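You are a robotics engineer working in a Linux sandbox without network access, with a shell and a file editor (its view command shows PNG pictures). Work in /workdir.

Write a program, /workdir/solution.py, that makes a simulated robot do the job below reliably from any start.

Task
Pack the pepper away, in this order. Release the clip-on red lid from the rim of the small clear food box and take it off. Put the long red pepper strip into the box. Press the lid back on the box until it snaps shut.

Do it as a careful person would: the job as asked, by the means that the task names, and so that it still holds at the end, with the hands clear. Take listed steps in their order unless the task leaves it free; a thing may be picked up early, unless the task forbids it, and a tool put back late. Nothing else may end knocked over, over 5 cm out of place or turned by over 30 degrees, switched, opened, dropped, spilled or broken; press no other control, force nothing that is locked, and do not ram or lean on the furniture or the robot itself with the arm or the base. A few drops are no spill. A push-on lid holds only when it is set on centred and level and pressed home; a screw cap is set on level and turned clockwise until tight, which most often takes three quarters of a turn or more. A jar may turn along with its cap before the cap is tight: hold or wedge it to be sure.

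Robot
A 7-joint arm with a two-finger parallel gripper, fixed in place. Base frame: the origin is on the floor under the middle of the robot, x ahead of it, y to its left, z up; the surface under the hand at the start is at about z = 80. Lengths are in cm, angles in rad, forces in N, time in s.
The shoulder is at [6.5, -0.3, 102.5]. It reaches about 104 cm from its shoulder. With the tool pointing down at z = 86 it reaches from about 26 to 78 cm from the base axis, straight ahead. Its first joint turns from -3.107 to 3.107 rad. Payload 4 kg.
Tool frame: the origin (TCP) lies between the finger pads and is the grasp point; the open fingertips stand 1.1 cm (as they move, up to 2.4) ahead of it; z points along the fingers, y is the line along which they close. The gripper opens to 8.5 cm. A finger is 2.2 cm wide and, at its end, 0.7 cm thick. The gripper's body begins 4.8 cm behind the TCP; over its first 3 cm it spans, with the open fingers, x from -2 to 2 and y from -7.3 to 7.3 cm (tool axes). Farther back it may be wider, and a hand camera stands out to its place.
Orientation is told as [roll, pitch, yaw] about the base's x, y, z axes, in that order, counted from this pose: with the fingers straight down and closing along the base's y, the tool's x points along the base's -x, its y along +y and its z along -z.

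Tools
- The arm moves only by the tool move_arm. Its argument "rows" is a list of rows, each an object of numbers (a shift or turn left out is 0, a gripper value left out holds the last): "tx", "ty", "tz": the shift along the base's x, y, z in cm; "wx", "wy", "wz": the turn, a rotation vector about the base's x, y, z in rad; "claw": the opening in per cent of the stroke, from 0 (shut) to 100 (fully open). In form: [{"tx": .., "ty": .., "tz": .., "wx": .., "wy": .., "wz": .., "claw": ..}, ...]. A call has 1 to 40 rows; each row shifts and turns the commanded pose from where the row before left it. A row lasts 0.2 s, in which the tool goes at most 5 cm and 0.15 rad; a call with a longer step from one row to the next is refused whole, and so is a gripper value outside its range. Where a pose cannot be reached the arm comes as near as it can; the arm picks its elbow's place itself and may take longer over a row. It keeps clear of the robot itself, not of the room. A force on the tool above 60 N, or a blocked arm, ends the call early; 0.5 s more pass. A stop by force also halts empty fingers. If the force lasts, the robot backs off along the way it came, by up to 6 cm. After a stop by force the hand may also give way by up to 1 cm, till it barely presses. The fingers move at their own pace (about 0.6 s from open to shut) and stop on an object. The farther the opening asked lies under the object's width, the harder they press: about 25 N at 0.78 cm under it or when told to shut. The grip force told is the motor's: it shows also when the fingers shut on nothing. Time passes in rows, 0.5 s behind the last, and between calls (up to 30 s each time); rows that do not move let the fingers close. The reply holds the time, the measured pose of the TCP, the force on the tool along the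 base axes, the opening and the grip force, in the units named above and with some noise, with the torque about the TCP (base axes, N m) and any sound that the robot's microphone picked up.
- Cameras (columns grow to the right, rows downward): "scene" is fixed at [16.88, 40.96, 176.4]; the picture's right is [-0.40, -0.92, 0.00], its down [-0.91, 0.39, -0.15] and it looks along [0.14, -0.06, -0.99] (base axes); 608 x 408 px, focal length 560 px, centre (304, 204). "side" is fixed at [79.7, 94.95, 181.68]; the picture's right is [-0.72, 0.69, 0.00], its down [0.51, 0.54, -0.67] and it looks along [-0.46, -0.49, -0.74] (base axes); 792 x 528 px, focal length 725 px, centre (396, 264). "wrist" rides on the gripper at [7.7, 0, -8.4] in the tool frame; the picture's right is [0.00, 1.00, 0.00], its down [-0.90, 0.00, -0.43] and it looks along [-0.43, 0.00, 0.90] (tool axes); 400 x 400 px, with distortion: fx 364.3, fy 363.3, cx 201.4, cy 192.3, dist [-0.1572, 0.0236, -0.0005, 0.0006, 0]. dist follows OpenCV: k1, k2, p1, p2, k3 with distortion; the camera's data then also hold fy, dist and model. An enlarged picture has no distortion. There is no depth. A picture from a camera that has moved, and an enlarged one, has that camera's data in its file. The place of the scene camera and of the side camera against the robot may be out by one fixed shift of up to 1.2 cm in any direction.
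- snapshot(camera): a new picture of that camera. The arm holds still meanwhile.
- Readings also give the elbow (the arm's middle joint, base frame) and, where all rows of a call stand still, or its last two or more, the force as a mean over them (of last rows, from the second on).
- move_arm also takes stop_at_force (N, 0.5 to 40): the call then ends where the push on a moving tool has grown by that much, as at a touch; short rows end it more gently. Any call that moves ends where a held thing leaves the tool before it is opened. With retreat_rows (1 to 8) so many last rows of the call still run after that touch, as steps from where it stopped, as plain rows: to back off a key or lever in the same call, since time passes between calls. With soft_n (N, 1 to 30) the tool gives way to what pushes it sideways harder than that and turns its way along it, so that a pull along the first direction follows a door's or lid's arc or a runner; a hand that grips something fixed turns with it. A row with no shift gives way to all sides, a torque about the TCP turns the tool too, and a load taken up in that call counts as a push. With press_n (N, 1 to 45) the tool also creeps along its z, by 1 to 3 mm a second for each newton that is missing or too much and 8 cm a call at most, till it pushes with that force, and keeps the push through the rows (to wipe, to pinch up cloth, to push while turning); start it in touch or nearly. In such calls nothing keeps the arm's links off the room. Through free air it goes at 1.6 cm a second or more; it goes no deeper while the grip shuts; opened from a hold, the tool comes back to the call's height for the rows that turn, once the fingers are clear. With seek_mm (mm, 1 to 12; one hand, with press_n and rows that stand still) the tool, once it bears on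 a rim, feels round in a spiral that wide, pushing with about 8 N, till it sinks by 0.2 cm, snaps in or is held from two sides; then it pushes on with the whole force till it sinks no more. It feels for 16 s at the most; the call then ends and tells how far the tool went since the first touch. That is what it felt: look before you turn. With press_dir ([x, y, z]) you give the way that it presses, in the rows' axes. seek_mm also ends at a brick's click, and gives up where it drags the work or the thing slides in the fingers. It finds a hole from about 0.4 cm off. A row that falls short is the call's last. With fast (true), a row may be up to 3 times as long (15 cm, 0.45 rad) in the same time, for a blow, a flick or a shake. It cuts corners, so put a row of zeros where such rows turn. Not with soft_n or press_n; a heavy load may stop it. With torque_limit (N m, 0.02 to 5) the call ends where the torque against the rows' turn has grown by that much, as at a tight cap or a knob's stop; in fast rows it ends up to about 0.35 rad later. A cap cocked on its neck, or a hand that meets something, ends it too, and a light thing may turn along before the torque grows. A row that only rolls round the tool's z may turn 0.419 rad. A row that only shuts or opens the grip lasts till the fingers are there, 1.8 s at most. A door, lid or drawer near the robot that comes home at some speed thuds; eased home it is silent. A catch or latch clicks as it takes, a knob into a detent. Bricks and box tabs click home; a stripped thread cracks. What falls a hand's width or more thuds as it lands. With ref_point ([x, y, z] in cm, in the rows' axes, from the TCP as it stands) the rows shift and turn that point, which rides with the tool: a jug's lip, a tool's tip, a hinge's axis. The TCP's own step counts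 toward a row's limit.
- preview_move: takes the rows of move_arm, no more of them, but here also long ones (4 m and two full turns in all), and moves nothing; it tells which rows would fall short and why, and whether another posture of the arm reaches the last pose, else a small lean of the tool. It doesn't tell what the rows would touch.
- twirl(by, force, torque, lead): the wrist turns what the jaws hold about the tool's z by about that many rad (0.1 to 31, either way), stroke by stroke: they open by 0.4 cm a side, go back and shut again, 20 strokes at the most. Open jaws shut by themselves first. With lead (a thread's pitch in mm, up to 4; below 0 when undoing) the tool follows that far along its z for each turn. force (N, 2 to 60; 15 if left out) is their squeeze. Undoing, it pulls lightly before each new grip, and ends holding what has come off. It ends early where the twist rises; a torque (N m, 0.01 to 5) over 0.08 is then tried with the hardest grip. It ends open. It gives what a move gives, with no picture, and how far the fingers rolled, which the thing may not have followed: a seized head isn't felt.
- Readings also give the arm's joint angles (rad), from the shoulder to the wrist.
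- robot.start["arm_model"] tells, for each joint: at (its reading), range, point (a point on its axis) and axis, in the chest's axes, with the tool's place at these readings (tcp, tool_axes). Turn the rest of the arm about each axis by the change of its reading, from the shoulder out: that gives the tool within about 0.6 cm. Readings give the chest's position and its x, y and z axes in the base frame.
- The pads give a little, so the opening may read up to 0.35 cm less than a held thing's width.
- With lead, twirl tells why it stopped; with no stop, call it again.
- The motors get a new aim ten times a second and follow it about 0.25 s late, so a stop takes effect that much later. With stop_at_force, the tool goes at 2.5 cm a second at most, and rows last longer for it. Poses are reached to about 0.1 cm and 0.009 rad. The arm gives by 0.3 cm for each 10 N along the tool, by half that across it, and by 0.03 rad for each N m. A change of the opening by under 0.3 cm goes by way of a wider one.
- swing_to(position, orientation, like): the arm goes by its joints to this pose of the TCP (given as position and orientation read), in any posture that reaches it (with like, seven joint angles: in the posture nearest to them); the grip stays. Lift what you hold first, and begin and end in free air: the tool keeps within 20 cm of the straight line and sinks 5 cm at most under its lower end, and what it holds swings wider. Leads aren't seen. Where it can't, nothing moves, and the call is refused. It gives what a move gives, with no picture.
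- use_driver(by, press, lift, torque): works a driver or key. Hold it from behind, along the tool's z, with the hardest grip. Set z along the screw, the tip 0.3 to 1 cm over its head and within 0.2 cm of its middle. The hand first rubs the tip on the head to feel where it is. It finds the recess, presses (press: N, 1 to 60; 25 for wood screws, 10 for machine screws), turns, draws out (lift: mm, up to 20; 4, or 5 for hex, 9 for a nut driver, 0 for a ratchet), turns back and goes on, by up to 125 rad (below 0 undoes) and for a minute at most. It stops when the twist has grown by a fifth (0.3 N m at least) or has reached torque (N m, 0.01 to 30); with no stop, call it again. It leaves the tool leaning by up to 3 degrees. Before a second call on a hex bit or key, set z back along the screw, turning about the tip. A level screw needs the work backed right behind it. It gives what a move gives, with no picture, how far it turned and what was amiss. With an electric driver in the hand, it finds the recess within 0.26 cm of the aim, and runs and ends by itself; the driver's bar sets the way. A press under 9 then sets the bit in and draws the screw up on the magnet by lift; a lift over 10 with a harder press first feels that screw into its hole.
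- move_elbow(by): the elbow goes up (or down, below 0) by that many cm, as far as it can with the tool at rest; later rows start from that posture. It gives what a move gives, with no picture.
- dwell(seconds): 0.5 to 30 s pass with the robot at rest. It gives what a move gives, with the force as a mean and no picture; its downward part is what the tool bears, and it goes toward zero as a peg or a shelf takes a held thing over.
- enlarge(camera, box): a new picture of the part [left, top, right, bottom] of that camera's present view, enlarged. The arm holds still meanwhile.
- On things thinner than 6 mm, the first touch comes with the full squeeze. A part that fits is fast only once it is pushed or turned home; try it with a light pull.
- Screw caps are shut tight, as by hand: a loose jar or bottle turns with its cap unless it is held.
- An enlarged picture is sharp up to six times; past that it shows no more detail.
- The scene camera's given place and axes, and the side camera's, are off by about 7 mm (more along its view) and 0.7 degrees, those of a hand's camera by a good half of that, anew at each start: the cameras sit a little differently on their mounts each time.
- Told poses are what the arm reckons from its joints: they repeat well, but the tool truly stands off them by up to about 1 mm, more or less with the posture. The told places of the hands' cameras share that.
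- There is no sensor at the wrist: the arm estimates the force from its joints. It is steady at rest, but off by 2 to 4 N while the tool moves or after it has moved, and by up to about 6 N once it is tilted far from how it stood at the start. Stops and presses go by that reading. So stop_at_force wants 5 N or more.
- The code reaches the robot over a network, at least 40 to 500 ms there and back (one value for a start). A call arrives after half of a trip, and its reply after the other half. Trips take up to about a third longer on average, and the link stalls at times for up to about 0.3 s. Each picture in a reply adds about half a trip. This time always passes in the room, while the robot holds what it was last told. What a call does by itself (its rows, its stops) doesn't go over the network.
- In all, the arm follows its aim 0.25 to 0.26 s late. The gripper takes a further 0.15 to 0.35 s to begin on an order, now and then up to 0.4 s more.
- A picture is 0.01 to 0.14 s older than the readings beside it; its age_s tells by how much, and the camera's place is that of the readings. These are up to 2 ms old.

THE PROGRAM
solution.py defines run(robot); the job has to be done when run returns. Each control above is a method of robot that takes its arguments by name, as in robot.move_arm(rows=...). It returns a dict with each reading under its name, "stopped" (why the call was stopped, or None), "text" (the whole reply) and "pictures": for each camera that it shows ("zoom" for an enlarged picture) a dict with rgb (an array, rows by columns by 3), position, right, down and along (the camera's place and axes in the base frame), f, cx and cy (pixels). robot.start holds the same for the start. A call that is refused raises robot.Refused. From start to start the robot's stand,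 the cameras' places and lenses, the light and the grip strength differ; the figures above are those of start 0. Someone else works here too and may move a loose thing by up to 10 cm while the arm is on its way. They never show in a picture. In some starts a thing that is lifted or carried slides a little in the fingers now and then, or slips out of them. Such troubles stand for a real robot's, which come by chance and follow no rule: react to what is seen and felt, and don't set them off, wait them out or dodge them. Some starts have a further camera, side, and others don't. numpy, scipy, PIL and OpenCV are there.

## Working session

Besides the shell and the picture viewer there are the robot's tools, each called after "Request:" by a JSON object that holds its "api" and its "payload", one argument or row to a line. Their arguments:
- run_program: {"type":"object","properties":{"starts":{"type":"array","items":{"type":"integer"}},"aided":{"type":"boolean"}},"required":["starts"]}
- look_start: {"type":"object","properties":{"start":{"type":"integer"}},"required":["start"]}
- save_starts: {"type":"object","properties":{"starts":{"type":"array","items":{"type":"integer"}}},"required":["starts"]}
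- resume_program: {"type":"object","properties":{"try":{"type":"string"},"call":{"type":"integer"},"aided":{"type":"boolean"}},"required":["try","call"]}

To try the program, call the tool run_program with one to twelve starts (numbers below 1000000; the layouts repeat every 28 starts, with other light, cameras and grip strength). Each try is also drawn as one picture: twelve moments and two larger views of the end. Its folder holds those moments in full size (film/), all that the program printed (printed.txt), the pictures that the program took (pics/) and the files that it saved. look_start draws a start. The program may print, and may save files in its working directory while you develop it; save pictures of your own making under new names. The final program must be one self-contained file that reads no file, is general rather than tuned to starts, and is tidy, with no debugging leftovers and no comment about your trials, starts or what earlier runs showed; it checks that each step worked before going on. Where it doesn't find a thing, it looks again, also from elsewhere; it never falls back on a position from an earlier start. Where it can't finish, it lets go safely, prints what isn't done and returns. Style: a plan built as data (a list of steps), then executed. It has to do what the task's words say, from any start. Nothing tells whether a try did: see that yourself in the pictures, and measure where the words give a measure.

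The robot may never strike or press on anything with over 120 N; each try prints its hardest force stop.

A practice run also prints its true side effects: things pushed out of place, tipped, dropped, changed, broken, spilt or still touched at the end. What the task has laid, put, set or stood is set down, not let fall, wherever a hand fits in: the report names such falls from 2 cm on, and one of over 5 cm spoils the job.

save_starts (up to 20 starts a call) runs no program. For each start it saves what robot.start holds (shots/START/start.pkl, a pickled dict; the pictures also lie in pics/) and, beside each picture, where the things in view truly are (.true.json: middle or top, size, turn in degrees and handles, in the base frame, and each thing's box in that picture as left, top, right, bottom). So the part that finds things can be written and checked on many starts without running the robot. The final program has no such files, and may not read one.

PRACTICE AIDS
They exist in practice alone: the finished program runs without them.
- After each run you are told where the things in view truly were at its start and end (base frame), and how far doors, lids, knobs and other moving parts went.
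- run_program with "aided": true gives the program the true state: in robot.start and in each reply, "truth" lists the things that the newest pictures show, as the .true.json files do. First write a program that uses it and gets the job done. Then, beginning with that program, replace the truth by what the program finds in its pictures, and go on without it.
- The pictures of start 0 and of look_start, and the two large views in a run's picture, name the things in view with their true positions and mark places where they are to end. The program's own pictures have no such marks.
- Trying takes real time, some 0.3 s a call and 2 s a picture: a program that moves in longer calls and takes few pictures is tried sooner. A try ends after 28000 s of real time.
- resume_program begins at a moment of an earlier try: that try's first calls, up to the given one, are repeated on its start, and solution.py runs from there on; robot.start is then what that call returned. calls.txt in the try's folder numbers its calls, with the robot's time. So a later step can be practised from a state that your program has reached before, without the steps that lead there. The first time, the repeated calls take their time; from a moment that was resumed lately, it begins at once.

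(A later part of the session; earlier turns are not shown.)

View /workdir/runs/027_start2/film.png

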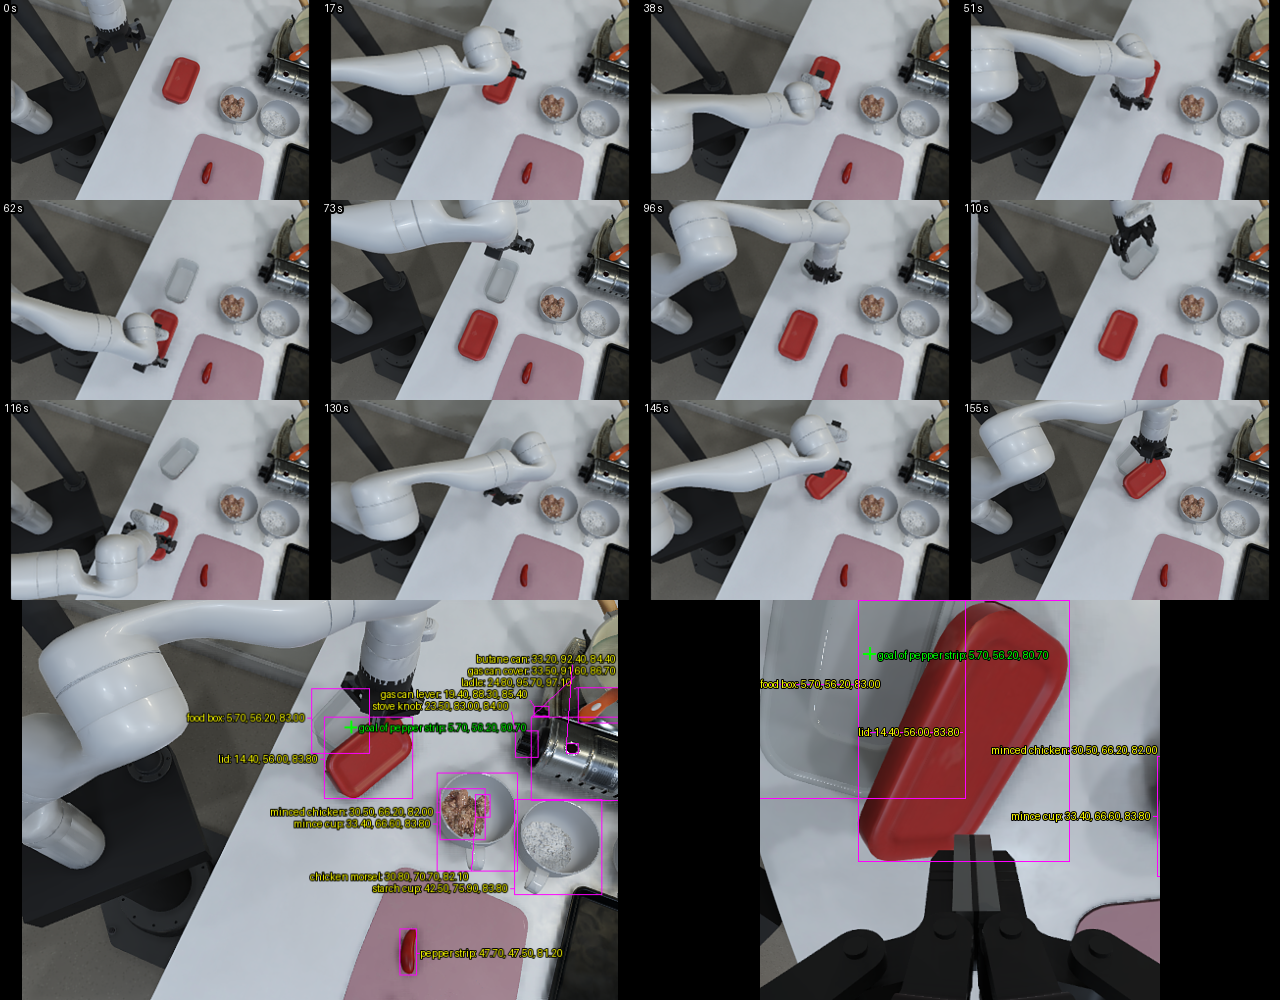

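Request:
{"api": "run_program", "payload": {
  "starts": [4,5,6,7,8,9,10,11,12,13,14,15],
  "aided": true
}}

```text
start 4: the program ran to its end; ended at 167 s after 94 calls; force stops 0; side effects: none; picture: runs/028_start4/film.png
truly, at the start (base frame, cm): food box middle [19.1, 50.2, 83.0], turned -45.0 degrees; pepper strip middle [50.9, 45.3, 81.2], turned -45.0 degrees; lid middle [19.1, 50.2, 85.9], turned -45.0 degrees
truly, at the end (base frame, cm): food box middle [18.5, 50.3, 83.0], turned -45.0 degrees; pepper strip middle [18.8, 50.3, 81.2], turned 132.0 degrees; lid middle [18.5, 50.3, 85.9], turned -46.0 degrees; minced chicken middle [34.1, 62.7, 82.0]; mince cup middle [36.9, 63.1, 83.8], turned -27.0 degrees; chicken morsel middle [34.3, 67.1, 82.1]; utensil drawer middle [31.6, 41.0, 70.2], slid to 0.0 (shut 0.0, open 33.0); stove knob middle [27.1, 79.4, 84.0], turned to 0.0 degrees (shut 0.0, open 170.0); gas can lever middle [22.9, 84.8, 85.4], slid to 0.0 (shut 0.0, open 2.4); starch cup middle [46.1, 72.4, 83.8], turned -54.0 degrees; cutlery drawer middle [-0.9, 73.4, 70.2], slid to 0.0 (shut 0.0, open 33.0); ladle middle [28.3, 92.1, 97.1], turned -73.0 degrees; gas can cover middle [37.0, 88.0, 86.7], turned to -0.0 degrees (shut 0.0, open 108.0); chopping board middle [58.6, 44.7, 80.2], turned -45.0 degrees
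truly, parts that move: utensil drawer slides from 0 (shut) to 330 (open) mm: 0 at the start, 0 to 0 on the way, 0 at the end; stove knob turns from 0 (shut) to 170 (open) degrees: 0 at the start, 0 to 0 on the way, 0 at the end; gas can lever slides from 0 (shut) to 24 (open) mm: 0 at the start, 0 to 0 on the way, 0 at the end; gas can cover turns from 0 (shut) to 108 (open) degrees: -0 at the start, -0 to -0 on the way, -0 at the end; kitchen timer dial turns from 0 (shut) to 355 (open) degrees: 0 at the start, 0 to 0 on the way, 0 at the end; cutlery drawer slides from 0 (shut) to 330 (open) mm: 0 at the start, 0 to 0 on the way, 0 at the end
498191833496 2.4624335765838623
LID {'xy': [33.809, 35.748], 'yaw': 2.361, 'length': 16.928, 'width': 9.718, 'radius': 2.975, 'error': 0.009, 'heading': 2.361, 'z': 81.8}
HOLD (np.float64(9.16342560205685), np.float64(0.5799999999999983))
LID {'xy': [18.497, 50.314], 'yaw': 2.345, 'length': 16.863, 'width': 9.659, 'radius': 2.929, 'error': 0.01, 'heading': 2.345, 'z': 86.1}
SOUNDS ['pop', 'snap']

start 5: the program ran to its end; ended at 161 s after 92 calls; force stops 0; side effects: none; picture: runs/028_start5/film.png
truly, at the start (base frame, cm): food box middle [22.6, 53.7, 83.0], turned -45.0 degrees; pepper strip middle [54.5, 48.9, 81.2], turned -45.0 degrees; kitchen timer dial middle [74.2, 21.2, 84.8], turned to 0.0 degrees (shut 0.0, open 355.0); carrot piece middle [62.9, 40.4, 81.8], turned -45.0 degrees; kitchen timer middle [74.2, 21.2, 81.7], turned -35.0 degrees
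truly, at the end (base frame, cm): food box middle [22.0, 53.6, 83.0], turned -44.0 degrees; pepper strip middle [22.3, 53.5, 81.2], turned 133.0 degrees; lid middle [22.0, 53.6, 85.9], turned -44.0 degrees; minced chicken middle [37.6, 66.2, 82.0]; mince cup middle [40.5, 66.6, 83.8], turned -27.0 degrees; chicken morsel middle [37.8, 70.7, 82.1]; utensil drawer middle [35.1, 44.5, 70.2], slid to 0.0 (shut 0.0, open 33.0); stove knob middle [30.6, 83.0, 84.0], turned to 0.0 degrees (shut 0.0, open 170.0); gas can lever middle [26.4, 88.3, 85.4], slid to 0.0 (shut 0.0, open 2.4); starch cup middle [49.6, 75.9, 83.8], turned -54.0 degrees; ladle middle [31.8, 95.7, 97.1], turned -73.0 degrees; gas can cover middle [40.6, 91.6, 86.7], turned to -0.0 degrees (shut 0.0, open 108.0); chopping board middle [62.1, 48.2, 80.2], turned -45.0 degrees
truly, parts that move: kitchen timer dial turns from 0 (shut) to 355 (open) degrees: 0 at the start, 0 to 0 on the way, 0 at the end; utensil drawer slides from 0 (shut) to 330 (open) mm: 0 at the start, 0 to 0 on the way, 0 at the end; stove knob turns from 0 (shut) to 170 (open) degrees: 0 at the start, 0 to 0 on the way, 0 at the end; gas can lever slides from 0 (shut) to 24 (open) mm: 0 at the start, 0 to 0 on the way, 0 at the end; gas can cover turns from 0 (shut) to 108 (open) degrees: -0 at the start, -0 to -0 on the way, -0 at the end; linen drawer slides from 0 (shut) to 330 (open) mm: 0 at the start, 0 to 0 on the way, 0 at the end
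01406192779541 2.662369966506958
LID {'xy': [37.494, 39.288], 'yaw': 2.362, 'length': 17.706, 'width': 10.192, 'radius': 3.12, 'error': 0.007, 'heading': 2.362, 'z': 81.8}
HOLD (np.float64(9.16670034455599), np.float64(0.5900000000000034))
LID {'xy': [22.026, 53.506], 'yaw': 2.37, 'length': 17.616, 'width': 10.117, 'radius': 3.09, 'error': 0.009, 'heading': 2.37, 'z': 86.1}
SOUNDS ['pop', 'snap']

start 6: the program ran to its end; ended at 169 s after 92 calls; force stops 0; side effects: none; picture: runs/028_start6/film.png
truly, at the start (base frame, cm): food box middle [15.5, 53.7, 83.0], turned -45.0 degrees; pepper strip middle [47.4, 48.8, 81.2], turned -45.0 degrees; carrot piece middle [55.8, 40.4, 81.8], turned -45.0 degrees; kitchen timer dial middle [67.2, 21.2, 84.8], turned to 0.0 degrees (shut 0.0, open 355.0); kitchen timer middle [67.2, 21.2, 81.7], turned -35.0 degrees; chopping board middle [55.1, 48.2, 80.2], turned -45.0 degrees; salt shaker middle [78.8, 37.2, 84.4], turned -45.0 degrees; linen drawer middle [60.5, 12.1, 70.2], slid to 0.0 (shut 0.0, open 33.0)
truly, at the end (base frame, cm): food box middle [14.9, 53.7, 83.0], turned -46.0 degrees; pepper strip middle [15.1, 53.5, 81.2], turned -47.0 degrees; lid middle [14.9, 53.7, 85.9], turned -46.0 degrees; minced chicken middle [30.5, 66.2, 82.0]; mince cup middle [33.4, 66.6, 83.8], turned -27.0 degrees; chicken morsel middle [30.8, 70.7, 82.1]; utensil drawer middle [28.1, 44.5, 70.2], slid to 0.0 (shut 0.0, open 33.0); stove knob middle [23.5, 83.0, 84.0], turned to 0.0 degrees (shut 0.0, open 170.0); starch cup middle [42.5, 75.9, 83.8], turned -54.0 degrees; cutlery drawer middle [-4.4, 77.0, 70.2], slid to 0.0 (shut 0.0, open 33.0); ladle middle [24.8, 95.7, 97.1], turned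 -73.0 degrees; gas can cover middle [33.5, 91.6, 86.7], turned to -0.0 degrees (shut 0.0, open 108.0); chopping board middle [55.1, 48.2, 80.2], turned -45.0 degrees
truly, parts that move: kitchen timer dial turns from 0 (shut) to 355 (open) degrees: 0 at the start, 0 to 0 on the way, 0 at the end; linen drawer slides from 0 (shut) to 330 (open) mm: 0 at the start, 0 to 0 on the way, 0 at the end; utensil drawer slides from 0 (shut) to 330 (open) mm: 0 at the start, 0 to 0 on the way, 0 at the end; stove knob turns from 0 (shut) to 170 (open) degrees: 0 at the start, 0 to 0 on the way, 0 at the end; gas can cover turns from 0 (shut) to 108 (open) degrees: -0 at the start, -0 to -0 on the way, -0 at the end; cutlery drawer slides from 0 (shut) to 330 (open) mm: 0 at the start, 0 to 0 on the way, 0 at the end
3325290679932 2.4810047149658203
LID {'xy': [30.32, 38.975], 'yaw': 2.338, 'length': 16.933, 'width': 9.735, 'radius': 2.989, 'error': 0.008, 'heading': 2.338, 'z': 81.8}
HOLD (np.float64(9.197966475882966), np.float64(0.5799999999999983))
LID {'xy': [15.075, 53.537], 'yaw': 2.33, 'length': 16.842, 'width': 9.668, 'radius': 2.949, 'error': 0.007, 'heading': 2.33, 'z': 86.1}
SOUNDS ['pop', 'snap']

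start 7: the program ran to its end; ended at 216 s after 95 calls; force stops 0; side effects: none; picture: runs/028_start7/film.png
truly, at the start (base frame, cm): food box middle [44.0, 27.0, 83.0], turned -90.0 degrees; pepper strip middle [63.1, 1.0, 81.2], turned -90.0 degrees; lid middle [44.0, 27.0, 85.9], turned -90.0 degrees; minced chicken middle [63.4, 25.2, 82.0]; mince cup middle [65.7, 23.4, 83.8], turned -72.0 degrees; chicken morsel middle [66.7, 28.2, 82.1]; utensil drawer middle [46.3, 11.6, 70.2], slid to 0.0 (shut 0.0, open 33.0); carrot piece middle [63.0, -11.0, 81.8], turned -90.0 degrees; chopping board middle [68.0, -4.9, 80.2], turned -90.0 degrees; starch cup middle [78.8, 23.6, 83.8], turned -99.0 degrees
truly, at the end (base frame, cm): food box middle [43.4, 27.5, 83.0], turned -91.0 degrees; pepper strip middle [63.5, 1.2, 81.2], turned -79.0 degrees; lid middle [43.4, 27.5, 86.1], turned -91.0 degrees; minced chicken middle [63.4, 25.2, 82.0]; mince cup middle [65.7, 23.4, 83.8], turned -72.0 degrees; chicken morsel middle [66.7, 28.2, 82.1]; utensil drawer middle [46.3, 11.6, 70.2], slid to 0.0 (shut 0.0, open 33.0); stove knob middle [70.3, 42.0, 84.0], turned to 0.0 degrees (shut 0.0, open 170.0); gas can lever middle [71.2, 48.7, 85.4], slid to 0.0 (shut 0.0, open 2.4); starch cup middle [78.8, 23.6, 83.8], turned -99.0 degrees; gas can cover middle [83.5, 41.0, 86.7], turned to -0.0 degrees (shut 0.0, open 108.0)
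truly, parts that move: utensil drawer slides from 0 (shut) to 330 (open) mm: 0 at the start, 0 to 0 on the way, 0 at the end; stove knob turns from 0 (shut) to 170 (open) degrees: 0 at the start, 0 to 0 on the way, 0 at the end; gas can lever slides from 0 (shut) to 24 (open) mm: 0 at the start, 0 to 0 on the way, 0 at the end; gas can cover turns from 0 (shut) to 108 (open) degrees: -0 at the start, -0 to -0 on the way, -0 at the end; kitchen timer dial turns from 0 (shut) to 355 (open) degrees: 0 at the start, 0 to 0 on the way, 0 at the end; linen drawer slides from 0 (shut) to 330 (open) mm: 0 at the start, 0 to 0 on the way, 0 at the end
63892364502 2.5453293323516846
LID {'xy': [43.789, 6.353], 'yaw': 1.571, 'length': 17.361, 'width': 9.977, 'radius': 3.052, 'error': 0.007, 'heading': 1.571, 'z': 81.8}
HOLD (np.float64(9.162699011098733), np.float64(0.5700000000000074))
LID {'xy': [43.195, 27.397], 'yaw': 1.563, 'length': 17.275, 'width': 9.905, 'radius': 3.009, 'error': 0.008, 'heading': 1.563, 'z': 86.1}
SOUNDS ['pop', 'snap']

start 8: the program ran to its end; ended at 165 s after 92 calls; force stops 0; side effects: none; picture: runs/028_start8/film.png
truly, at the start (base frame, cm): food box middle [19.1, 50.2, 83.0], turned -45.0 degrees; pepper strip middle [51.0, 45.3, 81.2], turned -45.0 degrees; lid middle [19.1, 50.2, 85.9], turned -45.0 degrees
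truly, at the end (base frame, cm): food box middle [18.2, 49.9, 83.0], turned -46.0 degrees; pepper strip middle [18.2, 49.9, 81.2], turned 132.0 degrees; lid middle [18.2, 49.9, 85.9], turned -46.0 degrees; minced chicken middle [34.1, 62.7, 82.0]; mince cup middle [37.0, 63.1, 83.8], turned -27.0 degrees; chicken morsel middle [34.3, 67.1, 82.1]; utensil drawer middle [31.6, 41.0, 70.2], slid to 0.0 (shut 0.0, open 33.0); stove knob middle [27.1, 79.4, 84.0], turned to 0.0 degrees (shut 0.0, open 170.0); gas can lever middle [22.9, 84.8, 85.4], slid to 0.0 (shut 0.0, open 2.4); starch cup middle [46.1, 72.4, 83.8], turned -54.0 degrees; ladle middle [28.4, 92.1, 97.1], turned -73.0 degrees; gas can cover middle [37.1, 88.0, 86.7], turned to -0.0 degrees (shut 0.0, open 108.0)
truly, parts that move: utensil drawer slides from 0 (shut) to 330 (open) mm: 0 at the start, 0 to 0 on the way, 0 at the end; stove knob turns from 0 (shut) to 170 (open) degrees: 0 at the start, 0 to 0 on the way, 0 at the end; gas can lever slides from 0 (shut) to 24 (open) mm: 0 at the start, 0 to 0 on the way, 0 at the end; gas can cover turns from 0 (shut) to 108 (open) degrees: -0 at the start, -0 to -0 on the way, -0 at the end; kitchen timer dial turns from 0 (shut) to 355 (open) degrees: 0 at the start, 0 to 0 on the way, 0 at the end; linen drawer slides from 0 (shut) to 330 (open) mm: 0 at the start, 0 to 0 on the way, 0 at the end; cutlery drawer slides from 0 (shut) to 330 (open) mm: 0 at the start, 0 to 0 on the way, 0 at the end
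754234313965 2.4651989936828613
LID {'xy': [33.459, 35.29], 'yaw': 2.332, 'length': 16.654, 'width': 9.575, 'radius': 2.927, 'error': 0.006, 'heading': 2.332, 'z': 81.8}
HOLD (np.float64(9.174856399752487), np.float64(0.6300000000000097))
LID {'xy': [18.128, 49.732], 'yaw': 2.332, 'length': 16.558, 'width': 9.51, 'radius': 2.894, 'error': 0.009, 'heading': 2.332, 'z': 86.1}
SOUNDS ['pop', 'snap']

start 9: the program ran to its end; ended at 167 s after 92 calls; force stops 0; side effects: none; picture: runs/028_start9/film.png
truly, at the start (base frame, cm): food box middle [22.6, 53.7, 83.0], turned -45.0 degrees; pepper strip middle [54.5, 48.8, 81.2], turned -45.0 degrees; lid middle [22.6, 53.7, 85.9], turned -45.0 degrees
truly, at the end (base frame, cm): food box middle [21.9, 53.6, 83.0], turned -44.0 degrees; pepper strip middle [21.9, 53.6, 81.2], turned 132.0 degrees; lid middle [21.9, 53.6, 85.9], turned -45.0 degrees; minced chicken middle [37.6, 66.2, 82.0]; mince cup middle [40.5, 66.6, 83.8], turned -27.0 degrees; chicken morsel middle [37.9, 70.6, 82.1]; stove knob middle [30.6, 83.0, 84.0], turned to 0.0 degrees (shut 0.0, open 170.0); gas can lever middle [26.5, 88.3, 85.4], slid to 0.0 (shut 0.0, open 2.4); starch cup middle [49.6, 75.9, 83.8], turned -54.0 degrees; ladle middle [31.9, 95.6, 97.1], turned -73.0 degrees; gas can cover middle [40.6, 91.6, 86.7], turned to -0.0 degrees (shut 0.0, open 108.0); chopping board middle [62.2, 48.2, 80.2], turned -45.0 degrees
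truly, parts that move: utensil drawer slides from 0 (shut) to 330 (open) mm: 0 at the start, 0 to 0 on the way, 0 at the end; stove knob turns from 0 (shut) to 170 (open) degrees: 0 at the start, 0 to 0 on the way, 0 at the end; gas can lever slides from 0 (shut) to 24 (open) mm: 0 at the start, 0 to 0 on the way, 0 at the end; gas can cover turns from 0 (shut) to 108 (open) degrees: -0 at the start, -0 to -0 on the way, -0 at the end; kitchen timer dial turns from 0 (shut) to 355 (open) degrees: 0 at the start, 0 to 0 on the way, 0 at the end
549407958984 2.4717202186584473
LID {'xy': [37.439, 39.268], 'yaw': 2.378, 'length': 16.73, 'width': 9.62, 'radius': 2.955, 'error': 0.008, 'heading': 2.378, 'z': 81.8}
HOLD (np.float64(9.108969322528075), np.float64(0.5499999999999972))
LID {'xy': [21.949, 53.384], 'yaw': 2.372, 'length': 16.641, 'width': 9.554, 'radius': 2.913, 'error': 0.008, 'heading': 2.372, 'z': 86.1}
SOUNDS ['pop', 'snap']

start 10: the program ran to its end; ended at 167 s after 94 calls; force stops 0; side effects: none; picture: runs/028_start10/film.png
truly, at the start (base frame, cm): food box middle [15.5, 53.7, 83.0], turned -45.0 degrees; pepper strip middle [47.4, 48.8, 81.2], turned -45.0 degrees; lid middle [15.5, 53.7, 85.9], turned -45.0 degrees; utensil drawer middle [28.1, 44.5, 70.2], slid to 0.0 (shut 0.0, open 33.0)
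truly, at the end (base frame, cm): food box middle [14.8, 53.5, 83.0], turned -45.0 degrees; pepper strip middle [14.8, 53.5, 81.2], turned -47.0 degrees; lid middle [14.8, 53.5, 85.9], turned -45.0 degrees; minced chicken middle [30.5, 66.2, 82.0]; mince cup middle [33.4, 66.6, 83.8], turned -27.0 degrees; chicken morsel middle [30.8, 70.7, 82.1]; utensil drawer middle [28.1, 44.5, 70.2], slid to 0.0 (shut 0.0, open 33.0); stove knob middle [23.5, 83.0, 84.0], turned to 0.0 degrees (shut 0.0, open 170.0); gas can lever middle [19.4, 88.3, 85.4], slid to 0.0 (shut 0.0, open 2.4); starch cup middle [42.5, 75.9, 83.8], turned -54.0 degrees; cutlery drawer middle [-4.4, 77.0, 70.2], slid to 0.0 (shut 0.0, open 33.0); gas can cover middle [33.5, 91.6, 86.7], turned to -0.0 degrees (shut 0.0, open 108.0); chopping board middle [55.1, 48.2, 80.2], turned -45.0 degrees
truly, parts that move: utensil drawer slides from 0 (shut) to 330 (open) mm: 0 at the start, 0 to 0 on the way, 0 at the end; stove knob turns from 0 (shut) to 170 (open) degrees: 0 at the start, 0 to 0 on the way, 0 at the end; gas can lever slides from 0 (shut) to 24 (open) mm: 0 at the start, 0 to 0 on the way, 0 at the end; gas can cover turns from 0 (shut) to 108 (open) degrees: -0 at the start, -0 to -0 on the way, -0 at the end; cutlery drawer slides from 0 (shut) to 330 (open) mm: 0 at the start, 0 to 0 on the way, 0 at the end; kitchen timer dial turns from 0 (shut) to 355 (open) degrees: 0 at the start, 0 to 0 on the way, 0 at the end; linen drawer slides from 0 (shut) to 330 (open) mm: 0 at the start, 0 to 0 on the way, 0 at the end
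6644344329834 2.48327898979187
LID {'xy': [30.206, 39.112], 'yaw': 2.361, 'length': 16.57, 'width': 9.541, 'radius': 2.925, 'error': 0.008, 'heading': 2.361, 'z': 81.8}
HOLD (np.float64(9.161683203835606), np.float64(0.5900000000000034))
LID {'xy': [14.812, 53.345], 'yaw': 2.362, 'length': 16.482, 'width': 9.469, 'radius': 2.883, 'error': 0.007, 'heading': 2.362, 'z': 86.1}
SOUNDS ['pop', 'snap']

start 11: the program ran to its end; ended at 171 s after 93 calls; force stops 0; side effects: none; picture: runs/028_start11/film.png
truly, at the start (base frame, cm): food box middle [44.0, 27.0, 83.0], turned -90.0 degrees; pepper strip middle [63.1, 1.0, 81.2], turned -90.0 degrees; kitchen timer dial middle [57.5, -32.5, 84.8], turned to 0.0 degrees (shut 0.0, open 355.0); carrot piece middle [63.0, -11.0, 81.8], turned -90.0 degrees; kitchen timer middle [57.5, -32.5, 81.7], turned -80.0 degrees; chopping board middle [68.0, -4.9, 80.2], turned -90.0 degrees; salt shaker middle [77.0, -29.5, 84.4], turned -90.0 degrees
truly, at the end (base frame, cm): food box middle [43.4, 27.6, 83.0], turned -90.0 degrees; pepper strip middle [43.7, 27.5, 81.2], turned 87.0 degrees; lid middle [43.4, 27.6, 86.1], turned -90.0 degrees; minced chicken middle [63.4, 25.2, 82.0]; mince cup middle [65.7, 23.4, 83.8], turned -72.0 degrees; chicken morsel middle [66.7, 28.2, 82.1]; stove knob middle [70.3, 42.0, 84.0], turned to 0.0 degrees (shut 0.0, open 170.0); gas can lever middle [71.1, 48.7, 85.4], slid to 0.0 (shut 0.0, open 2.4); starch cup middle [78.8, 23.6, 83.8], turned -99.0 degrees; ladle middle [80.2, 50.1, 97.1], turned -118.0 degrees; gas can cover middle [83.4, 41.0, 86.7], turned to -0.0 degrees (shut 0.0, open 108.0)
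truly, parts that move: kitchen timer dial turns from 0 (shut) to 355 (open) degrees: 0 at the start, 0 to 0 on the way, 0 at the end; stove knob turns from 0 (shut) to 170 (open) degrees: 0 at the start, 0 to 0 on the way, 0 at the end; gas can lever slides from 0 (shut) to 24 (open) mm: 0 at the start, 0 to 0 on the way, 0 at the end; gas can cover turns from 0 (shut) to 108 (open) degrees: -0 at the start, -0 to -0 on the way, -0 at the end
5114231109619 2.4670870304107666
LID {'xy': [43.919, 6.661], 'yaw': 1.567, 'length': 16.803, 'width': 9.645, 'radius': 2.95, 'error': 0.008, 'heading': 1.567, 'z': 81.8}
HOLD (np.float64(9.190863960123067), np.float64(0.6200000000000045))
LID {'xy': [43.299, 27.619], 'yaw': 1.575, 'length': 16.74, 'width': 9.598, 'radius': 2.913, 'error': 0.007, 'heading': 1.575, 'z': 86.1}
SOUNDS ['pop', 'snap']

start 12: the program ran to its end; ended at 164 s after 92 calls; force stops 0; side effects: none; picture: runs/028_start12/film.png
truly, at the start (base frame, cm): food box middle [19.1, 50.2, 83.0], turned -45.0 degrees; pepper strip middle [50.9, 45.3, 81.2], turned -45.0 degrees; lid middle [19.1, 50.2, 85.9], turned -45.0 degrees; carrot piece middle [59.4, 36.8, 81.8], turned -45.0 degrees; chopping board middle [58.6, 44.7, 80.2], turned -45.0 degrees; mince cup middle [36.9, 63.1, 83.8], turned -27.0 degrees; minced chicken middle [34.1, 62.7, 82.0]; utensil drawer middle [31.6, 41.0, 70.2], slid to 0.0 (shut 0.0, open 33.0)
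truly, at the end (base frame, cm): food box middle [18.3, 50.0, 83.0], turned -45.0 degrees; pepper strip middle [18.5, 50.0, 81.2], turned 132.0 degrees; lid middle [18.3, 50.0, 85.9], turned -45.0 degrees; minced chicken middle [34.1, 62.7, 82.0]; mince cup middle [36.9, 63.1, 83.8], turned -27.0 degrees; chicken morsel middle [34.3, 67.1, 82.1]; utensil drawer middle [31.6, 41.0, 70.2], slid to 0.0 (shut 0.0, open 33.0); stove knob middle [27.1, 79.4, 84.0], turned to 0.0 degrees (shut 0.0, open 170.0); gas can lever middle [22.9, 84.8, 85.4], slid to 0.0 (shut 0.0, open 2.4); starch cup middle [46.1, 72.4, 83.8], turned -54.0 degrees; ladle middle [28.3, 92.1, 97.1], turned -73.0 degrees; gas can cover middle [37.0, 88.0, 86.7], turned to -0.0 degrees (shut 0.0, open 108.0)
truly, parts that move: utensil drawer slides from 0 (shut) to 330 (open) mm: 0 at the start, 0 to 0 on the way, 0 at the end; stove knob turns from 0 (shut) to 170 (open) degrees: 0 at the start, 0 to 0 on the way, 0 at the end; gas can lever slides from 0 (shut) to 24 (open) mm: 0 at the start, 0 to 0 on the way, 0 at the end; gas can cover turns from 0 (shut) to 108 (open) degrees: -0 at the start, -0 to -0 on the way, -0 at the end; kitchen timer dial turns from 0 (shut) to 355 (open) degrees: 0 at the start, 0 to 0 on the way, 0 at the end; linen drawer slides from 0 (shut) to 330 (open) mm: 0 at the start, 0 to 0 on the way, 0 at the end
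1339626312256 2.5760960578918457
LID {'xy': [33.654, 35.631], 'yaw': 2.348, 'length': 17.082, 'width': 9.821, 'radius': 3.001, 'error': 0.007, 'heading': 2.348, 'z': 81.8}
HOLD (np.float64(9.17622459228904), np.float64(0.6300000000000097))
LID {'xy': [18.244, 49.975], 'yaw': 2.35, 'length': 17.008, 'width': 9.774, 'radius': 2.982, 'error': 0.008, 'heading': 2.35, 'z': 86.1}
SOUNDS ['pop', 'snap']

start 13: the program ran to its end; ended at 153 s after 92 calls; force stops 0; side effects: none; picture: runs/028_start13/film.png
truly, at the start (base frame, cm): food box middle [22.6, 53.7, 83.0], turned -45.0 degrees; pepper strip middle [54.5, 48.8, 81.2], turned -45.0 degrees; carrot piece middle [62.9, 40.3, 81.8], turned -45.0 degrees; chopping board middle [62.2, 48.2, 80.2], turned -45.0 degrees; lid middle [22.6, 53.7, 85.9], turned -45.0 degrees; kitchen timer dial middle [74.2, 21.2, 84.8], turned to 0.0 degrees (shut 0.0, open 355.0); kitchen timer middle [74.2, 21.2, 81.7], turned -35.0 degrees; utensil drawer middle [35.2, 44.5, 70.2], slid to 0.0 (shut 0.0, open 33.0); mince cup middle [40.5, 66.6, 83.8], turned -27.0 degrees; minced chicken middle [37.6, 66.2, 82.0]
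truly, at the end (base frame, cm): food box middle [22.0, 53.7, 83.0], turned -46.0 degrees; pepper strip middle [22.2, 53.8, 81.2], turned -48.0 degrees; lid middle [22.0, 53.7, 85.9], turned -46.0 degrees; minced chicken middle [37.6, 66.2, 82.0]; mince cup middle [40.5, 66.6, 83.8], turned -27.0 degrees; chicken morsel middle [37.9, 70.6, 82.1]; gas can lever middle [26.5, 88.3, 85.4], slid to 0.0 (shut 0.0, open 2.4); starch cup middle [49.6, 75.9, 83.8], turned -54.0 degrees; cutlery drawer middle [2.7, 77.0, 70.2], slid to 0.0 (shut 0.0, open 33.0); ladle middle [31.9, 95.6, 97.1], turned -73.0 degrees; gas can cover middle [40.6, 91.6, 86.7], turned to -0.0 degrees (shut 0.0, open 108.0); chopping board middle [62.2, 48.2, 80.2], turned -45.0 degrees
truly, parts that move: kitchen timer dial turns from 0 (shut) to 355 (open) degrees: 0 at the start, 0 to 0 on the way, 0 at the end; utensil drawer slides from 0 (shut) to 330 (open) mm: 0 at the start, 0 to 0 on the way, 0 at the end; stove knob turns from 0 (shut) to 170 (open) degrees: 0 at the start, 0 to 0 on the way, 0 at the end; gas can lever slides from 0 (shut) to 24 (open) mm: 0 at the start, 0 to 0 on the way, 0 at the end; gas can cover turns from 0 (shut) to 108 (open) degrees: -0 at the start, -0 to -0 on the way, -0 at the end; cutlery drawer slides from 0 (shut) to 330 (open) mm: 0 at the start, 0 to 0 on the way, 0 at the end; linen drawer slides from 0 (shut) to 330 (open) mm: 0 at the start, 0 to 0 on the way, 0 at the end
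347816467285 2.542487382888794
LID {'xy': [37.301, 39.081], 'yaw': 2.359, 'length': 17.26, 'width': 9.929, 'radius': 3.052, 'error': 0.008, 'heading': 2.359, 'z': 81.8}
HOLD (np.float64(9.241488124877066), np.float64(0.5900000000000034))
LID {'xy': [21.992, 53.572], 'yaw': 2.341, 'length': 17.187, 'width': 9.858, 'radius': 2.999, 'error': 0.008, 'heading': 2.341, 'z': 86.1}
SOUNDS ['pop', 'snap']

start 14: the program ran to its end; ended at 173 s after 92 calls; force stops 0; side effects: food box was pushed out of place; picture: runs/028_start14/film.png
truly, at the start (base frame, cm): food box middle [15.5, 53.7, 83.0], turned -45.0 degrees; pepper strip middle [47.4, 48.8, 81.2], turned -45.0 degrees; lid middle [15.5, 53.7, 85.9], turned -45.0 degrees
truly, at the end (base frame, cm): food box middle [3.1, 65.7, 83.0], turned -43.0 degrees; pepper strip middle [3.2, 65.2, 81.2], turned -47.0 degrees; lid middle [14.8, 53.5, 81.8], turned -47.0 degrees; minced chicken middle [30.5, 66.2, 82.0]; mince cup middle [33.4, 66.6, 83.8], turned -27.0 degrees; chicken morsel middle [30.8, 70.7, 82.1]; stove knob middle [23.5, 83.0, 84.0], turned to 0.0 degrees (shut 0.0, open 170.0); gas can lever middle [19.4, 88.3, 85.4], slid to 0.0 (shut 0.0, open 2.4); starch cup middle [42.5, 75.9, 83.8], turned -54.0 degrees; cutlery drawer middle [-4.4, 77.0, 70.2], slid to 0.0 (shut 0.0, open 33.0); gas can cover middle [33.5, 91.6, 86.7], turned to -0.0 degrees (shut 0.0, open 108.0); chopping board middle [55.1, 48.2, 80.2], turned -45.0 degrees; ladle middle [24.8, 95.7, 97.1], turned -73.0 degrees
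truly, parts that move: utensil drawer slides from 0 (shut) to 330 (open) mm: 0 at the start, 0 to 0 on the way, 0 at the end; stove knob turns from 0 (shut) to 170 (open) degrees: 0 at the start, 0 to 0 on the way, 0 at the end; gas can lever slides from 0 (shut) to 24 (open) mm: 0 at the start, 0 to 0 on the way, 0 at the end; gas can cover turns from 0 (shut) to 108 (open) degrees: -0 at the start, -0 to -0 on the way, -0 at the end; cutlery drawer slides from 0 (shut) to 330 (open) mm: 0 at the start, 0 to 0 on the way, 0 at the end
 6.950328350067139 2.4076595306396484
LID {'xy': [29.906, 39.003], 'yaw': 2.357, 'length': 16.397, 'width': 9.419, 'radius': 2.878, 'error': 0.007, 'heading': 2.357, 'z': 81.8}
HOLD (np.float64(9.232608233576244), np.float64(0.5100000000000051))
LID {'xy': [14.815, 53.429], 'yaw': 2.324, 'length': 14.041, 'width': 8.063, 'radius': 2.478, 'error': 0.008, 'heading': 2.324, 'z': 86.1}
SOUNDS ['pop']

start 15: the program ran to its end; ended at 156 s after 94 calls; force stops 0; side effects: none; picture: runs/028_start15/film.png
truly, at the start (base frame, cm): food box middle [44.0, 27.0, 83.0], turned -90.0 degrees; pepper strip middle [63.1, 1.0, 81.2], turned -90.0 degrees; lid middle [44.0, 27.0, 85.9], turned -90.0 degrees; carrot piece middle [63.0, -11.0, 81.8], turned -90.0 degrees
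truly, at the end (base frame, cm): food box middle [43.3, 27.5, 83.0], turned -91.0 degrees; pepper strip middle [49.2, 18.9, 80.8], turned 48.0 degrees; lid middle [43.3, 27.5, 85.9], turned -91.0 degrees; minced chicken middle [63.4, 25.2, 82.0]; mince cup middle [65.7, 23.4, 83.8], turned -72.0 degrees; chicken morsel middle [66.7, 28.2, 82.1]; utensil drawer middle [46.3, 11.6, 70.2], slid to 0.0 (shut 0.0, open 33.0); stove knob middle [70.3, 42.0, 84.0], turned to 0.0 degrees (shut 0.0, open 170.0); gas can lever middle [71.2, 48.7, 85.4], slid to 0.0 (shut 0.0, open 2.4); starch cup middle [78.8, 23.6, 83.8], turned -99.0 degrees; cutlery drawer middle [46.3, 57.5, 70.2], slid to 0.0 (shut 0.0, open 33.0); ladle middle [80.2, 50.1, 97.1], turned -118.0 degrees; gas can cover middle [83.5, 41.0, 86.7], turned to -0.0 degrees (shut 0.0, open 108.0); chopping board middle [68.0, -4.9, 80.2], turned -90.0 degrees
truly, parts that move: utensil drawer slides from 0 (shut) to 330 (open) mm: 0 at the start, 0 to 0 on the way, 0 at the end; stove knob turns from 0 (shut) to 170 (open) degrees: 0 at the start, 0 to 0 on the way, 0 at the end; gas can lever slides from 0 (shut) to 24 (open) mm: 0 at the start, 0 to 0 on the way, 0 at the end; gas can cover turns from 0 (shut) to 108 (open) degrees: -0 at the start, -0 to -0 on the way, -0 at the end; cutlery drawer slides from 0 (shut) to 330 (open) mm: 0 at the start, 0 to 0 on the way, 0 at the end; kitchen timer dial turns from 0 (shut) to 355 (open) degrees: 0 at the start, 0 to 0 on the way, 0 at the end; linen drawer slides from 0 (shut) to 330 (open) mm: 0 at the start, 0 to 0 on the way, 0 at the end
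96366310119629 2.4586312770843506
LID {'xy': [43.898, 6.563], 'yaw': 1.56, 'length': 17.033, 'width': 9.794, 'radius': 3.006, 'error': 0.01, 'heading': 1.56, 'z': 81.8}
HOLD (np.float64(9.223368718056967), np.float64(0.519999999999996))
LID {'xy': [43.924, 27.549], 'yaw': 1.556, 'length': 16.947, 'width': 10.817, 'radius': 2.917, 'error': 0.023, 'heading': 1.556, 'z': 86.1}
SOUNDS ['pop', 'snap']
```

```bash
cd /workdir && for s in 7 14 15; do echo == $s; grep -v -E "^(LID|SCENE|OFFSET)" runs/028_start$s/log.txt | sed -n '/#3[89] /,$p' | sed -E 's/ j\[[^]]*\]//; s/ o\[[^]]*\]//; s/food box/B/; s/pepper strip/P/' | cut -c1-150 | awk '/wrist|scene/{k=$0; sub(/^ *#[0-9]+ [a-z]+ /,"",k); if(k==p) next; p=k} {print}' | head -42; done
```

```text
== 7
  #38 t=88 n4 p[43.82, -4.18, 82.67] F[0, 0, 0] w6.15/0.1 
  #39 t=90 n5 p[43.84, -4.19, 94.75] F[-1, 0, -1] w6.15/0.0 
  #40 t=94 n12 p[43.96, 24.13, 100.03] F[0, -1, -1] w8.52/0.1 
  #41 wrist B [44.0, 27.3, 83.0] y-90.0 t0 | P [63.1, 1.0, 81.2] y-90.0 t1 | lid [43.9, 6.4, 81.8] y-90.0 t0
  #42 t=96 n6 p[43.92, 23.91, 113.08] F[0, -1, 1] w8.52/0.1 
  #45 t=107 n39 p[64.3, 2.9, 95.33] F[-1, 0, 2] w8.52/0.0 
PEP [62.88998413  0.90174794] 1.6285357023717133 7.329063892364502 2.5453293323516846
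  #47 t=110 n3 p[62.81, 1.63, 88.17] F[0, 1, 2] w4.44/0.0 
  #49 t=113 n10 p[62.78, 1.67, 83.24] F[0, 1, 1] w4.44/0.2 
  #50 t=115 n1 p[62.79, 1.66, 83.22] F[1, 1, 0] w2.97/0.1 
  #51 t=117 n1 p[62.8, 1.66, 83.23] F[1, 1, 1] w2.52/0.0 
  #52 t=119 n1 p[62.8, 1.66, 83.23] F[1, 2, 1] w2.25/0.3 
  #53 t=121 n1 p[62.81, 1.67, 83.21] F[1, 2, 1] w1.95/0.1 
  #54 t=122 n1 p[62.81, 1.67, 83.21] F[0, 2, 1] w1.65/0.0 
  #55 wrist B [44.0, 27.3, 83.0] y-90.0 t0 | P [62.9, 1.1, 81.4] y-84.0 t63 | lid [43.9, 6.4, 81.8] y-90.0 t0
  #56 t=125 n5 p[62.85, 1.64, 86.25] F[0, 0, -2] w1.65/0.1 
  #57 t=127 n5 p[62.92, 0.94, 91.49] F[-1, 0, 0] w1.65/0.1 
  #58 wrist B [44.0, 27.3, 83.0] y-90.0 t0 | P [63.5, 1.2, 81.2] y-79.0 t14 | lid [43.9, 6.4, 81.8] y-90.0 t0
  #59 t=137 n38 p[43.94, 27.33, 91.42] F[0, -1, 0] w1.65/0.1 
  #61 t=140 n6 p[43.96, 27.29, 85.94] F[-1, 0, 0] w1.65/0.1 
  #62 t=142 n7 p[43.91, 27.37, 84.43] F[0, -1, 0] w1.65/0.1 
  #64 t=144 n1 p[43.93, 27.37, 84.46] F[0, -1, -1] w2.37/0.0 
  #65 t=147 n8 p[43.96, 27.38, 94.41] F[0, -2, -1] w2.37/0.1 
  #66 t=149 n7 p[43.94, 24.04, 100.07] F[0, -1, 0] w8.52/0.0 
  #68 t=157 n27 p[41.1, 28.97, 100.09] F[0, 1, 0] w8.52/0.1 
  #71 t=166 n27 p[43.91, 3.01, 96.29] F[-1, 0, 0] w8.52/0.1 
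  #73 t=169 n6 p[43.8, -4.23, 87.75] F[1, 0, 0] w5.79/0.1 
  #74 t=172 n11 p[43.75, -4.24, 82.42] F[-1, -1, 0] w5.79/0.1 
  #75 t=174 n7 p[43.84, -2.81, 82.36] F[0, -1, 0] w5.79/0.1 
  #76 t=176 n1 p[43.84, -2.81, 82.37] F[0, -1, 0] w5.01/42.9 
HOLD (np.float64(9.162699011098733), np.float64(0.5700000000000074))
  #78 t=180 n7 p[43.74, -2.83, 90.5] F[0, 0, 0] w5.01/42.7 
  #79 wrist B [44.0, 27.3, 83.0] y-90.0 t0 | P [63.5, 1.2, 81.2] y-79.0 t14 | lid [43.9, 6.4, 90.1] y-91.0 t0
  #80 t=184 n12 p[44.74, 18.24, 90.62] F[-1, -1, -1] w5.01/42.7 
  #81 wrist B [44.0, 27.3, 83.0] y-90.0 t0 | P [63.5, 1.2, 81.2] y-79.0 t14 | lid [44.7, 27.4, 90.1] y-91.0 t14
  #83 t=189 n11 p[44.68, 18.02, 87.82] F[0, 1, -2] w5.01/43.2 
  #84 t=194 n21 p[43.17, 18.2, 86.89] F[-1, -1, 0] w5.01/42.5 
  #85 wrist B [43.3, 27.4, 83.0] y-91.0 t0 | P [63.5, 1.2, 81.2] y-79.0 t14 | lid [43.3, 27.4, 86.4] y-91.0 t0
  #86 t=197 n1 p[43.19, 18.2, 86.9] F[0, 0, 0] w6.15/0.1 
  #87 t=198 n4 p[43.17, 16.92, 86.98] F[-1, -1, 0] w6.15/0.2 
  #88 t=200 n3 p[43.14, 16.93, 94.98] F[0, 0, 0] w6.15/0.1 
  #89 t=202 n7 p[44.02, 24.05, 100.56] F[-1, -2, 0] w8.52/0.1 
== 14
  #38 t=79 n11 p[17.61, 51.72, 100.04] F[0, 2, -1] w8.47/0.2 
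  #39 wrist B [15.2, 54.0, 83.0] y-45.0 t0 | P [47.4, 48.8, 81.2] y-45.0 t1 | lid [29.9, 39.0, 81.8] y-45.0 t0
  #40 t=82 n6 p[17.45, 51.65, 113.15] F[-1, 2, -2] w8.47/0.1 
  #43 t=86 n14 p[49.85, 47.71, 95.36] F[-1, 2, -2] w8.47/0.1 
PEP [47.36106873 48.79020309] 2.4309638696397826 6.950328350067139 2.4076595306396484
  #45 t=88 n3 p[47.91, 48.33, 88.02] F[-1, 3, -2] w4.49/0.0 
  #47 t=91 n10 p[47.96, 48.39, 83.31] F[0, 3, -2] w4.49/0.0 
  #48 t=92 n1 p[47.91, 48.37, 83.33] F[-1, 1, 0] w2.88/0.1 
  #49 t=94 n1 p[47.88, 48.35, 83.32] F[-2, 1, -1] w2.59/0.1 
  #50 t=95 n1 p[47.89, 48.35, 83.32] F[-1, 1, 0] w2.4/2.1 
  #51 t=97 n1 p[47.89, 48.35, 83.32] F[-1, 2, 0] w2.33/10.2 
  #52 wrist B [15.2, 54.0, 83.0] y-45.0 t0 | P [47.4, 48.9, 81.2] y-44.0 t1 | lid [29.9, 39.0, 81.8] y-45.0 t0
  #53 t=99 n5 p[47.88, 48.4, 86.31] F[0, 3, -1] w2.33/10.4 
  #54 t=100 n5 p[47.34, 48.79, 91.56] F[0, 3, -1] w2.33/10.4 
  #55 wrist B [15.2, 54.0, 83.0] y-45.0 t0 | P [47.4, 48.9, 89.4] y-44.0 t18 | lid [29.9, 39.0, 81.8] y-45.0 t0
  #56 t=105 n18 p[15.13, 53.93, 91.46] F[1, 2, -2] w2.33/10.0 
  #57 wrist B [15.2, 54.0, 83.0] y-45.0 t0 | P [15.2, 54.0, 89.3] y-49.0 t17 | lid [29.9, 39.0, 81.8] y-45.0 t0
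  #58 t=108 n6 p[15.21, 54.0, 85.95] F[1, 2, -2] w2.33/10.2 
  #59 t=110 n7 p[15.2, 53.95, 84.33] F[1, 1, -2] w2.33/9.8 
  #60 wrist B [15.2, 54.0, 83.0] y-45.0 t0 | P [15.3, 54.1, 82.1] y-49.0 t17 | lid [29.9, 39.0, 81.8] y-45.0 t0
  #61 t=112 n1 p[15.2, 53.96, 84.33] F[0, 1, -2] w3.04/0.2 
  #62 t=114 n8 p[15.26, 53.98, 94.38] F[0, 2, -2] w3.04/0.0 
  #63 t=116 n7 p[17.51, 51.73, 100.04] F[-2, 2, -1] w8.47/0.1 
  #64 wrist B [15.2, 54.0, 83.0] y-45.0 t0 | P [15.2, 53.7, 81.2] y-49.0 t26 | lid [29.9, 39.0, 81.8] y-45.0 t0
  #65 t=123 n27 p[12.03, 53.09, 100.02] F[0, 1, 0] w8.47/0.0 
  #68 t=130 n27 p[32.27, 36.81, 96.33] F[0, 1, -2] w8.47/0.1 
  #70 t=133 n6 p[37.35, 31.52, 87.83] F[1, 2, -2] w5.8/0.1 
  #71 t=136 n11 p[37.34, 31.47, 82.3] F[0, 0, 0] w5.8/0.0 
  #72 t=138 n7 p[36.47, 32.52, 82.3] F[1, 1, -1] w5.8/0.0 
  #73 t=140 n1 p[36.48, 32.52, 82.31] F[1, 1, -2] w4.99/27.1 
HOLD (np.float64(9.232608233576244), np.float64(0.5100000000000051))
  #74 wrist B [15.2, 54.0, 83.0] y-45.0 t0 | P [15.2, 53.7, 81.2] y-49.0 t26 | lid [30.0, 39.1, 81.8] y-45.0 t0
  #75 t=142 n7 p[36.37, 32.51, 90.58] F[0, 2, -4] w4.99/26.8 
  #76 wrist B [15.2, 54.0, 83.0] y-45.0 t0 | P [15.2, 53.7, 81.2] y-49.0 t26 | lid [29.8, 39.2, 88.1] y-45.0 t7
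  #77 t=146 n11 p[22.18, 47.91, 90.39] F[1, 0, -2] w4.99/26.6 
  #78 wrist B [3.3, 65.5, 83.0] y-43.0 t0 | P [3.4, 65.1, 81.2] y-47.0 t26 | lid [15.2, 54.1, 87.8] y-43.0 t17
  #80 t=149 n11 p[22.27, 47.93, 87.89] F[2, 2, -2] w4.99/26.5 
  #81 t=154 n21 p[21.1, 46.9, 86.92] F[0, 2, -2] w4.99/26.7 
  #82 wrist B [3.1, 65.7, 83.0] y-43.0 t0 | P [3.2, 65.2, 81.2] y-47.0 t26 | lid [14.6, 53.6, 84.2] y-46.0 t9
  #83 t=156 n1 p[21.08, 46.88, 86.91] F[0, 1, -1] w6.08/0.1 
  #84 t=158 n4 p[21.99, 46.0, 86.9] F[0, 3, -1] w6.08/0.1 
  #85 t=159 n3 p[21.93, 45.96, 94.93] F[0, 2, -2] w6.08/0.0 
== 15
  #38 t=67 n4 p[43.87, -3.95, 82.64] F[1, 0, 0] w6.07/0.1 stops so far: 1
  #39 t=68 n5 p[43.76, -3.91, 94.72] F[0, 1, 1] w6.07/0.1 stops so far: 1
  #40 t=71 n12 p[44.23, 24.36, 100.08] F[0, 1, -1] w8.49/0.0 stops so far: 1
  #41 wrist B [44.0, 27.4, 83.0] y-90.0 t0 | P [63.1, 1.0, 81.2] y-90.0 t1 | lid [43.8, 6.5, 81.8] y-90.0 t0
  #42 t=73 n6 p[44.03, 24.38, 113.07] F[0, 1, -1] w8.51/0.1 stops so far: 1
  #45 t=82 n39 p[64.19, 5.6, 95.32] F[1, 1, 1] w8.49/0.0 stops so far: 1
PEP [63.10228729  0.8918314 ] 1.624276496356782 7.196366310119629 2.4586312770843506
  #47 t=83 n3 p[63.07, 1.67, 88.09] F[2, 2, -1] w4.49/0.1 stops so far: 1
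  #49 t=86 n10 p[63.08, 1.51, 83.24] F[2, 1, 3] w4.49/0.3 stops so far: 1
  #50 t=87 n1 p[63.09, 1.51, 83.23] F[2, 1, 3] w2.88/0.0 stops so far: 1
  #51 t=88 n1 p[63.09, 1.51, 83.23] F[1, 2, 2] w2.6/0.0 stops so far: 1
  #52 t=90 n1 p[63.09, 1.51, 83.23] F[1, 2, 2] w2.32/0.2 stops so far: 1
  #53 t=91 n1 p[63.09, 1.51, 83.23] F[1, 2, 2] w2.23/8.4 stops so far: 1
  #54 wrist B [44.0, 27.4, 83.0] y-90.0 t0 | P [63.1, 1.0, 81.2] y-90.0 t0 | lid [43.8, 6.5, 81.8] y-90.0 t0
  #55 t=92 n5 p[63.05, 1.5, 86.31] F[1, 1, 1] w2.23/8.6 stops so far: 1
  #56 t=94 n5 p[63.16, 0.91, 91.5] F[0, 2, 0] w2.21/8.3 stops so far: 1
  #57 wrist B [44.0, 27.4, 83.0] y-90.0 t0 | P [63.1, 1.0, 89.4] y-90.0 t17 | lid [43.8, 6.5, 81.8] y-90.0 t0
  #58 t=100 n38 p[48.25, 21.72, 91.45] F[0, 3, 1] w1.79/0.0 stops so far: 1 stopped in row 28: the held thing left the tool; the commanded pose is now
  #59 wrist B [44.0, 27.4, 83.0] y-90.0 t0 | P [49.3, 18.8, 80.8] y48.0 t150 | lid [43.8, 6.5, 81.8] y-90.0 t0
  #60 t=103 n10 p[44.24, 27.51, 86.01] F[0, 1, 1] w1.91/0.0 stops so far: 1
  #61 t=104 n7 p[44.04, 27.51, 84.36] F[0, 1, 0] w1.91/0.0 stops so far: 1
  #62 wrist B [44.0, 27.4, 83.0] y-90.0 t0 | P [49.2, 18.9, 80.8] y48.0 t164 | lid [43.8, 6.5, 81.8] y-90.0 t0
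  #63 t=106 n1 p[44.03, 27.52, 84.36] F[0, 1, 0] w2.6/0.0 stops so far: 1
  #64 t=108 n8 p[44.09, 27.54, 94.39] F[0, 2, 1] w2.6/0.2 stops so far: 1
  #65 t=110 n7 p[44.07, 24.29, 100.09] F[0, 2, 0] w8.49/0.0 stops so far: 1
  #67 t=114 n27 p[41.96, 28.23, 100.1] F[0, 1, 2] w8.49/0.0 out of reach, approached as far as the arm can: row 19 (row 19: joint 1 at its end (1 is a
  #70 t=119 n21 p[43.89, 3.26, 96.29] F[0, 1, -1] w8.49/0.1 stops so far: 1
  #72 t=121 n6 p[43.82, -4.08, 87.8] F[-2, 2, 0] w5.8/0.0 stops so far: 1
  #73 t=124 n11 p[43.8, -4.0, 82.3] F[1, 1, 1] w5.8/0.1 stops so far: 1
  #74 t=126 n7 p[43.83, -2.66, 82.33] F[0, 1, 0] w5.8/0.0 stops so far: 1
  #75 t=128 n1 p[43.82, -2.66, 82.32] F[0, 1, 0] w4.99/23.7 stops so far: 1
HOLD (np.float64(9.223368718056967), np.float64(0.519999999999996))
  #77 t=130 n7 p[43.77, -2.65, 90.56] F[0, 0, 1] w4.99/23.9 stops so far: 1
  #78 wrist B [44.0, 27.4, 83.0] y-90.0 t0 | P [49.2, 18.9, 80.8] y48.0 t164 | lid [43.8, 6.5, 90.1] y-90.0 t0
  #79 t=133 n12 p[44.86, 18.4, 90.47] F[0, 0, 0] w4.99/23.2 stops so far: 1
  #80 wrist B [44.0, 27.4, 83.0] y-90.0 t0 | P [49.2, 18.9, 80.8] y48.0 t164 | lid [44.7, 27.6, 90.0] y-90.0 t14
  #82 t=136 n11 p[44.72, 18.42, 87.85] F[1, 1, 1] w4.99/23.4 stops so far: 1
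  #83 t=140 n21 p[43.26, 18.31, 86.81] F[1, 2, 1] w4.99/23.7 stops so far: 1
  #84 wrist B [43.3, 27.4, 83.0] y-91.0 t0 | P [49.2, 18.9, 80.8] y48.0 t164 | lid [43.3, 27.4, 86.3] y-91.0 t0
  #85 t=142 n1 p[43.27, 18.31, 86.82] F[1, 1, 1] w6.07/0.1 stops so far: 1
  #86 t=143 n4 p[43.17, 17.03, 86.84] F[1, 2, 0] w6.07/0.0 stops so far: 1
  #87 t=144 n3 p[43.16, 17.02, 94.92] F[2, 1, 0] w6.07/0.0 stops so far: 1
```

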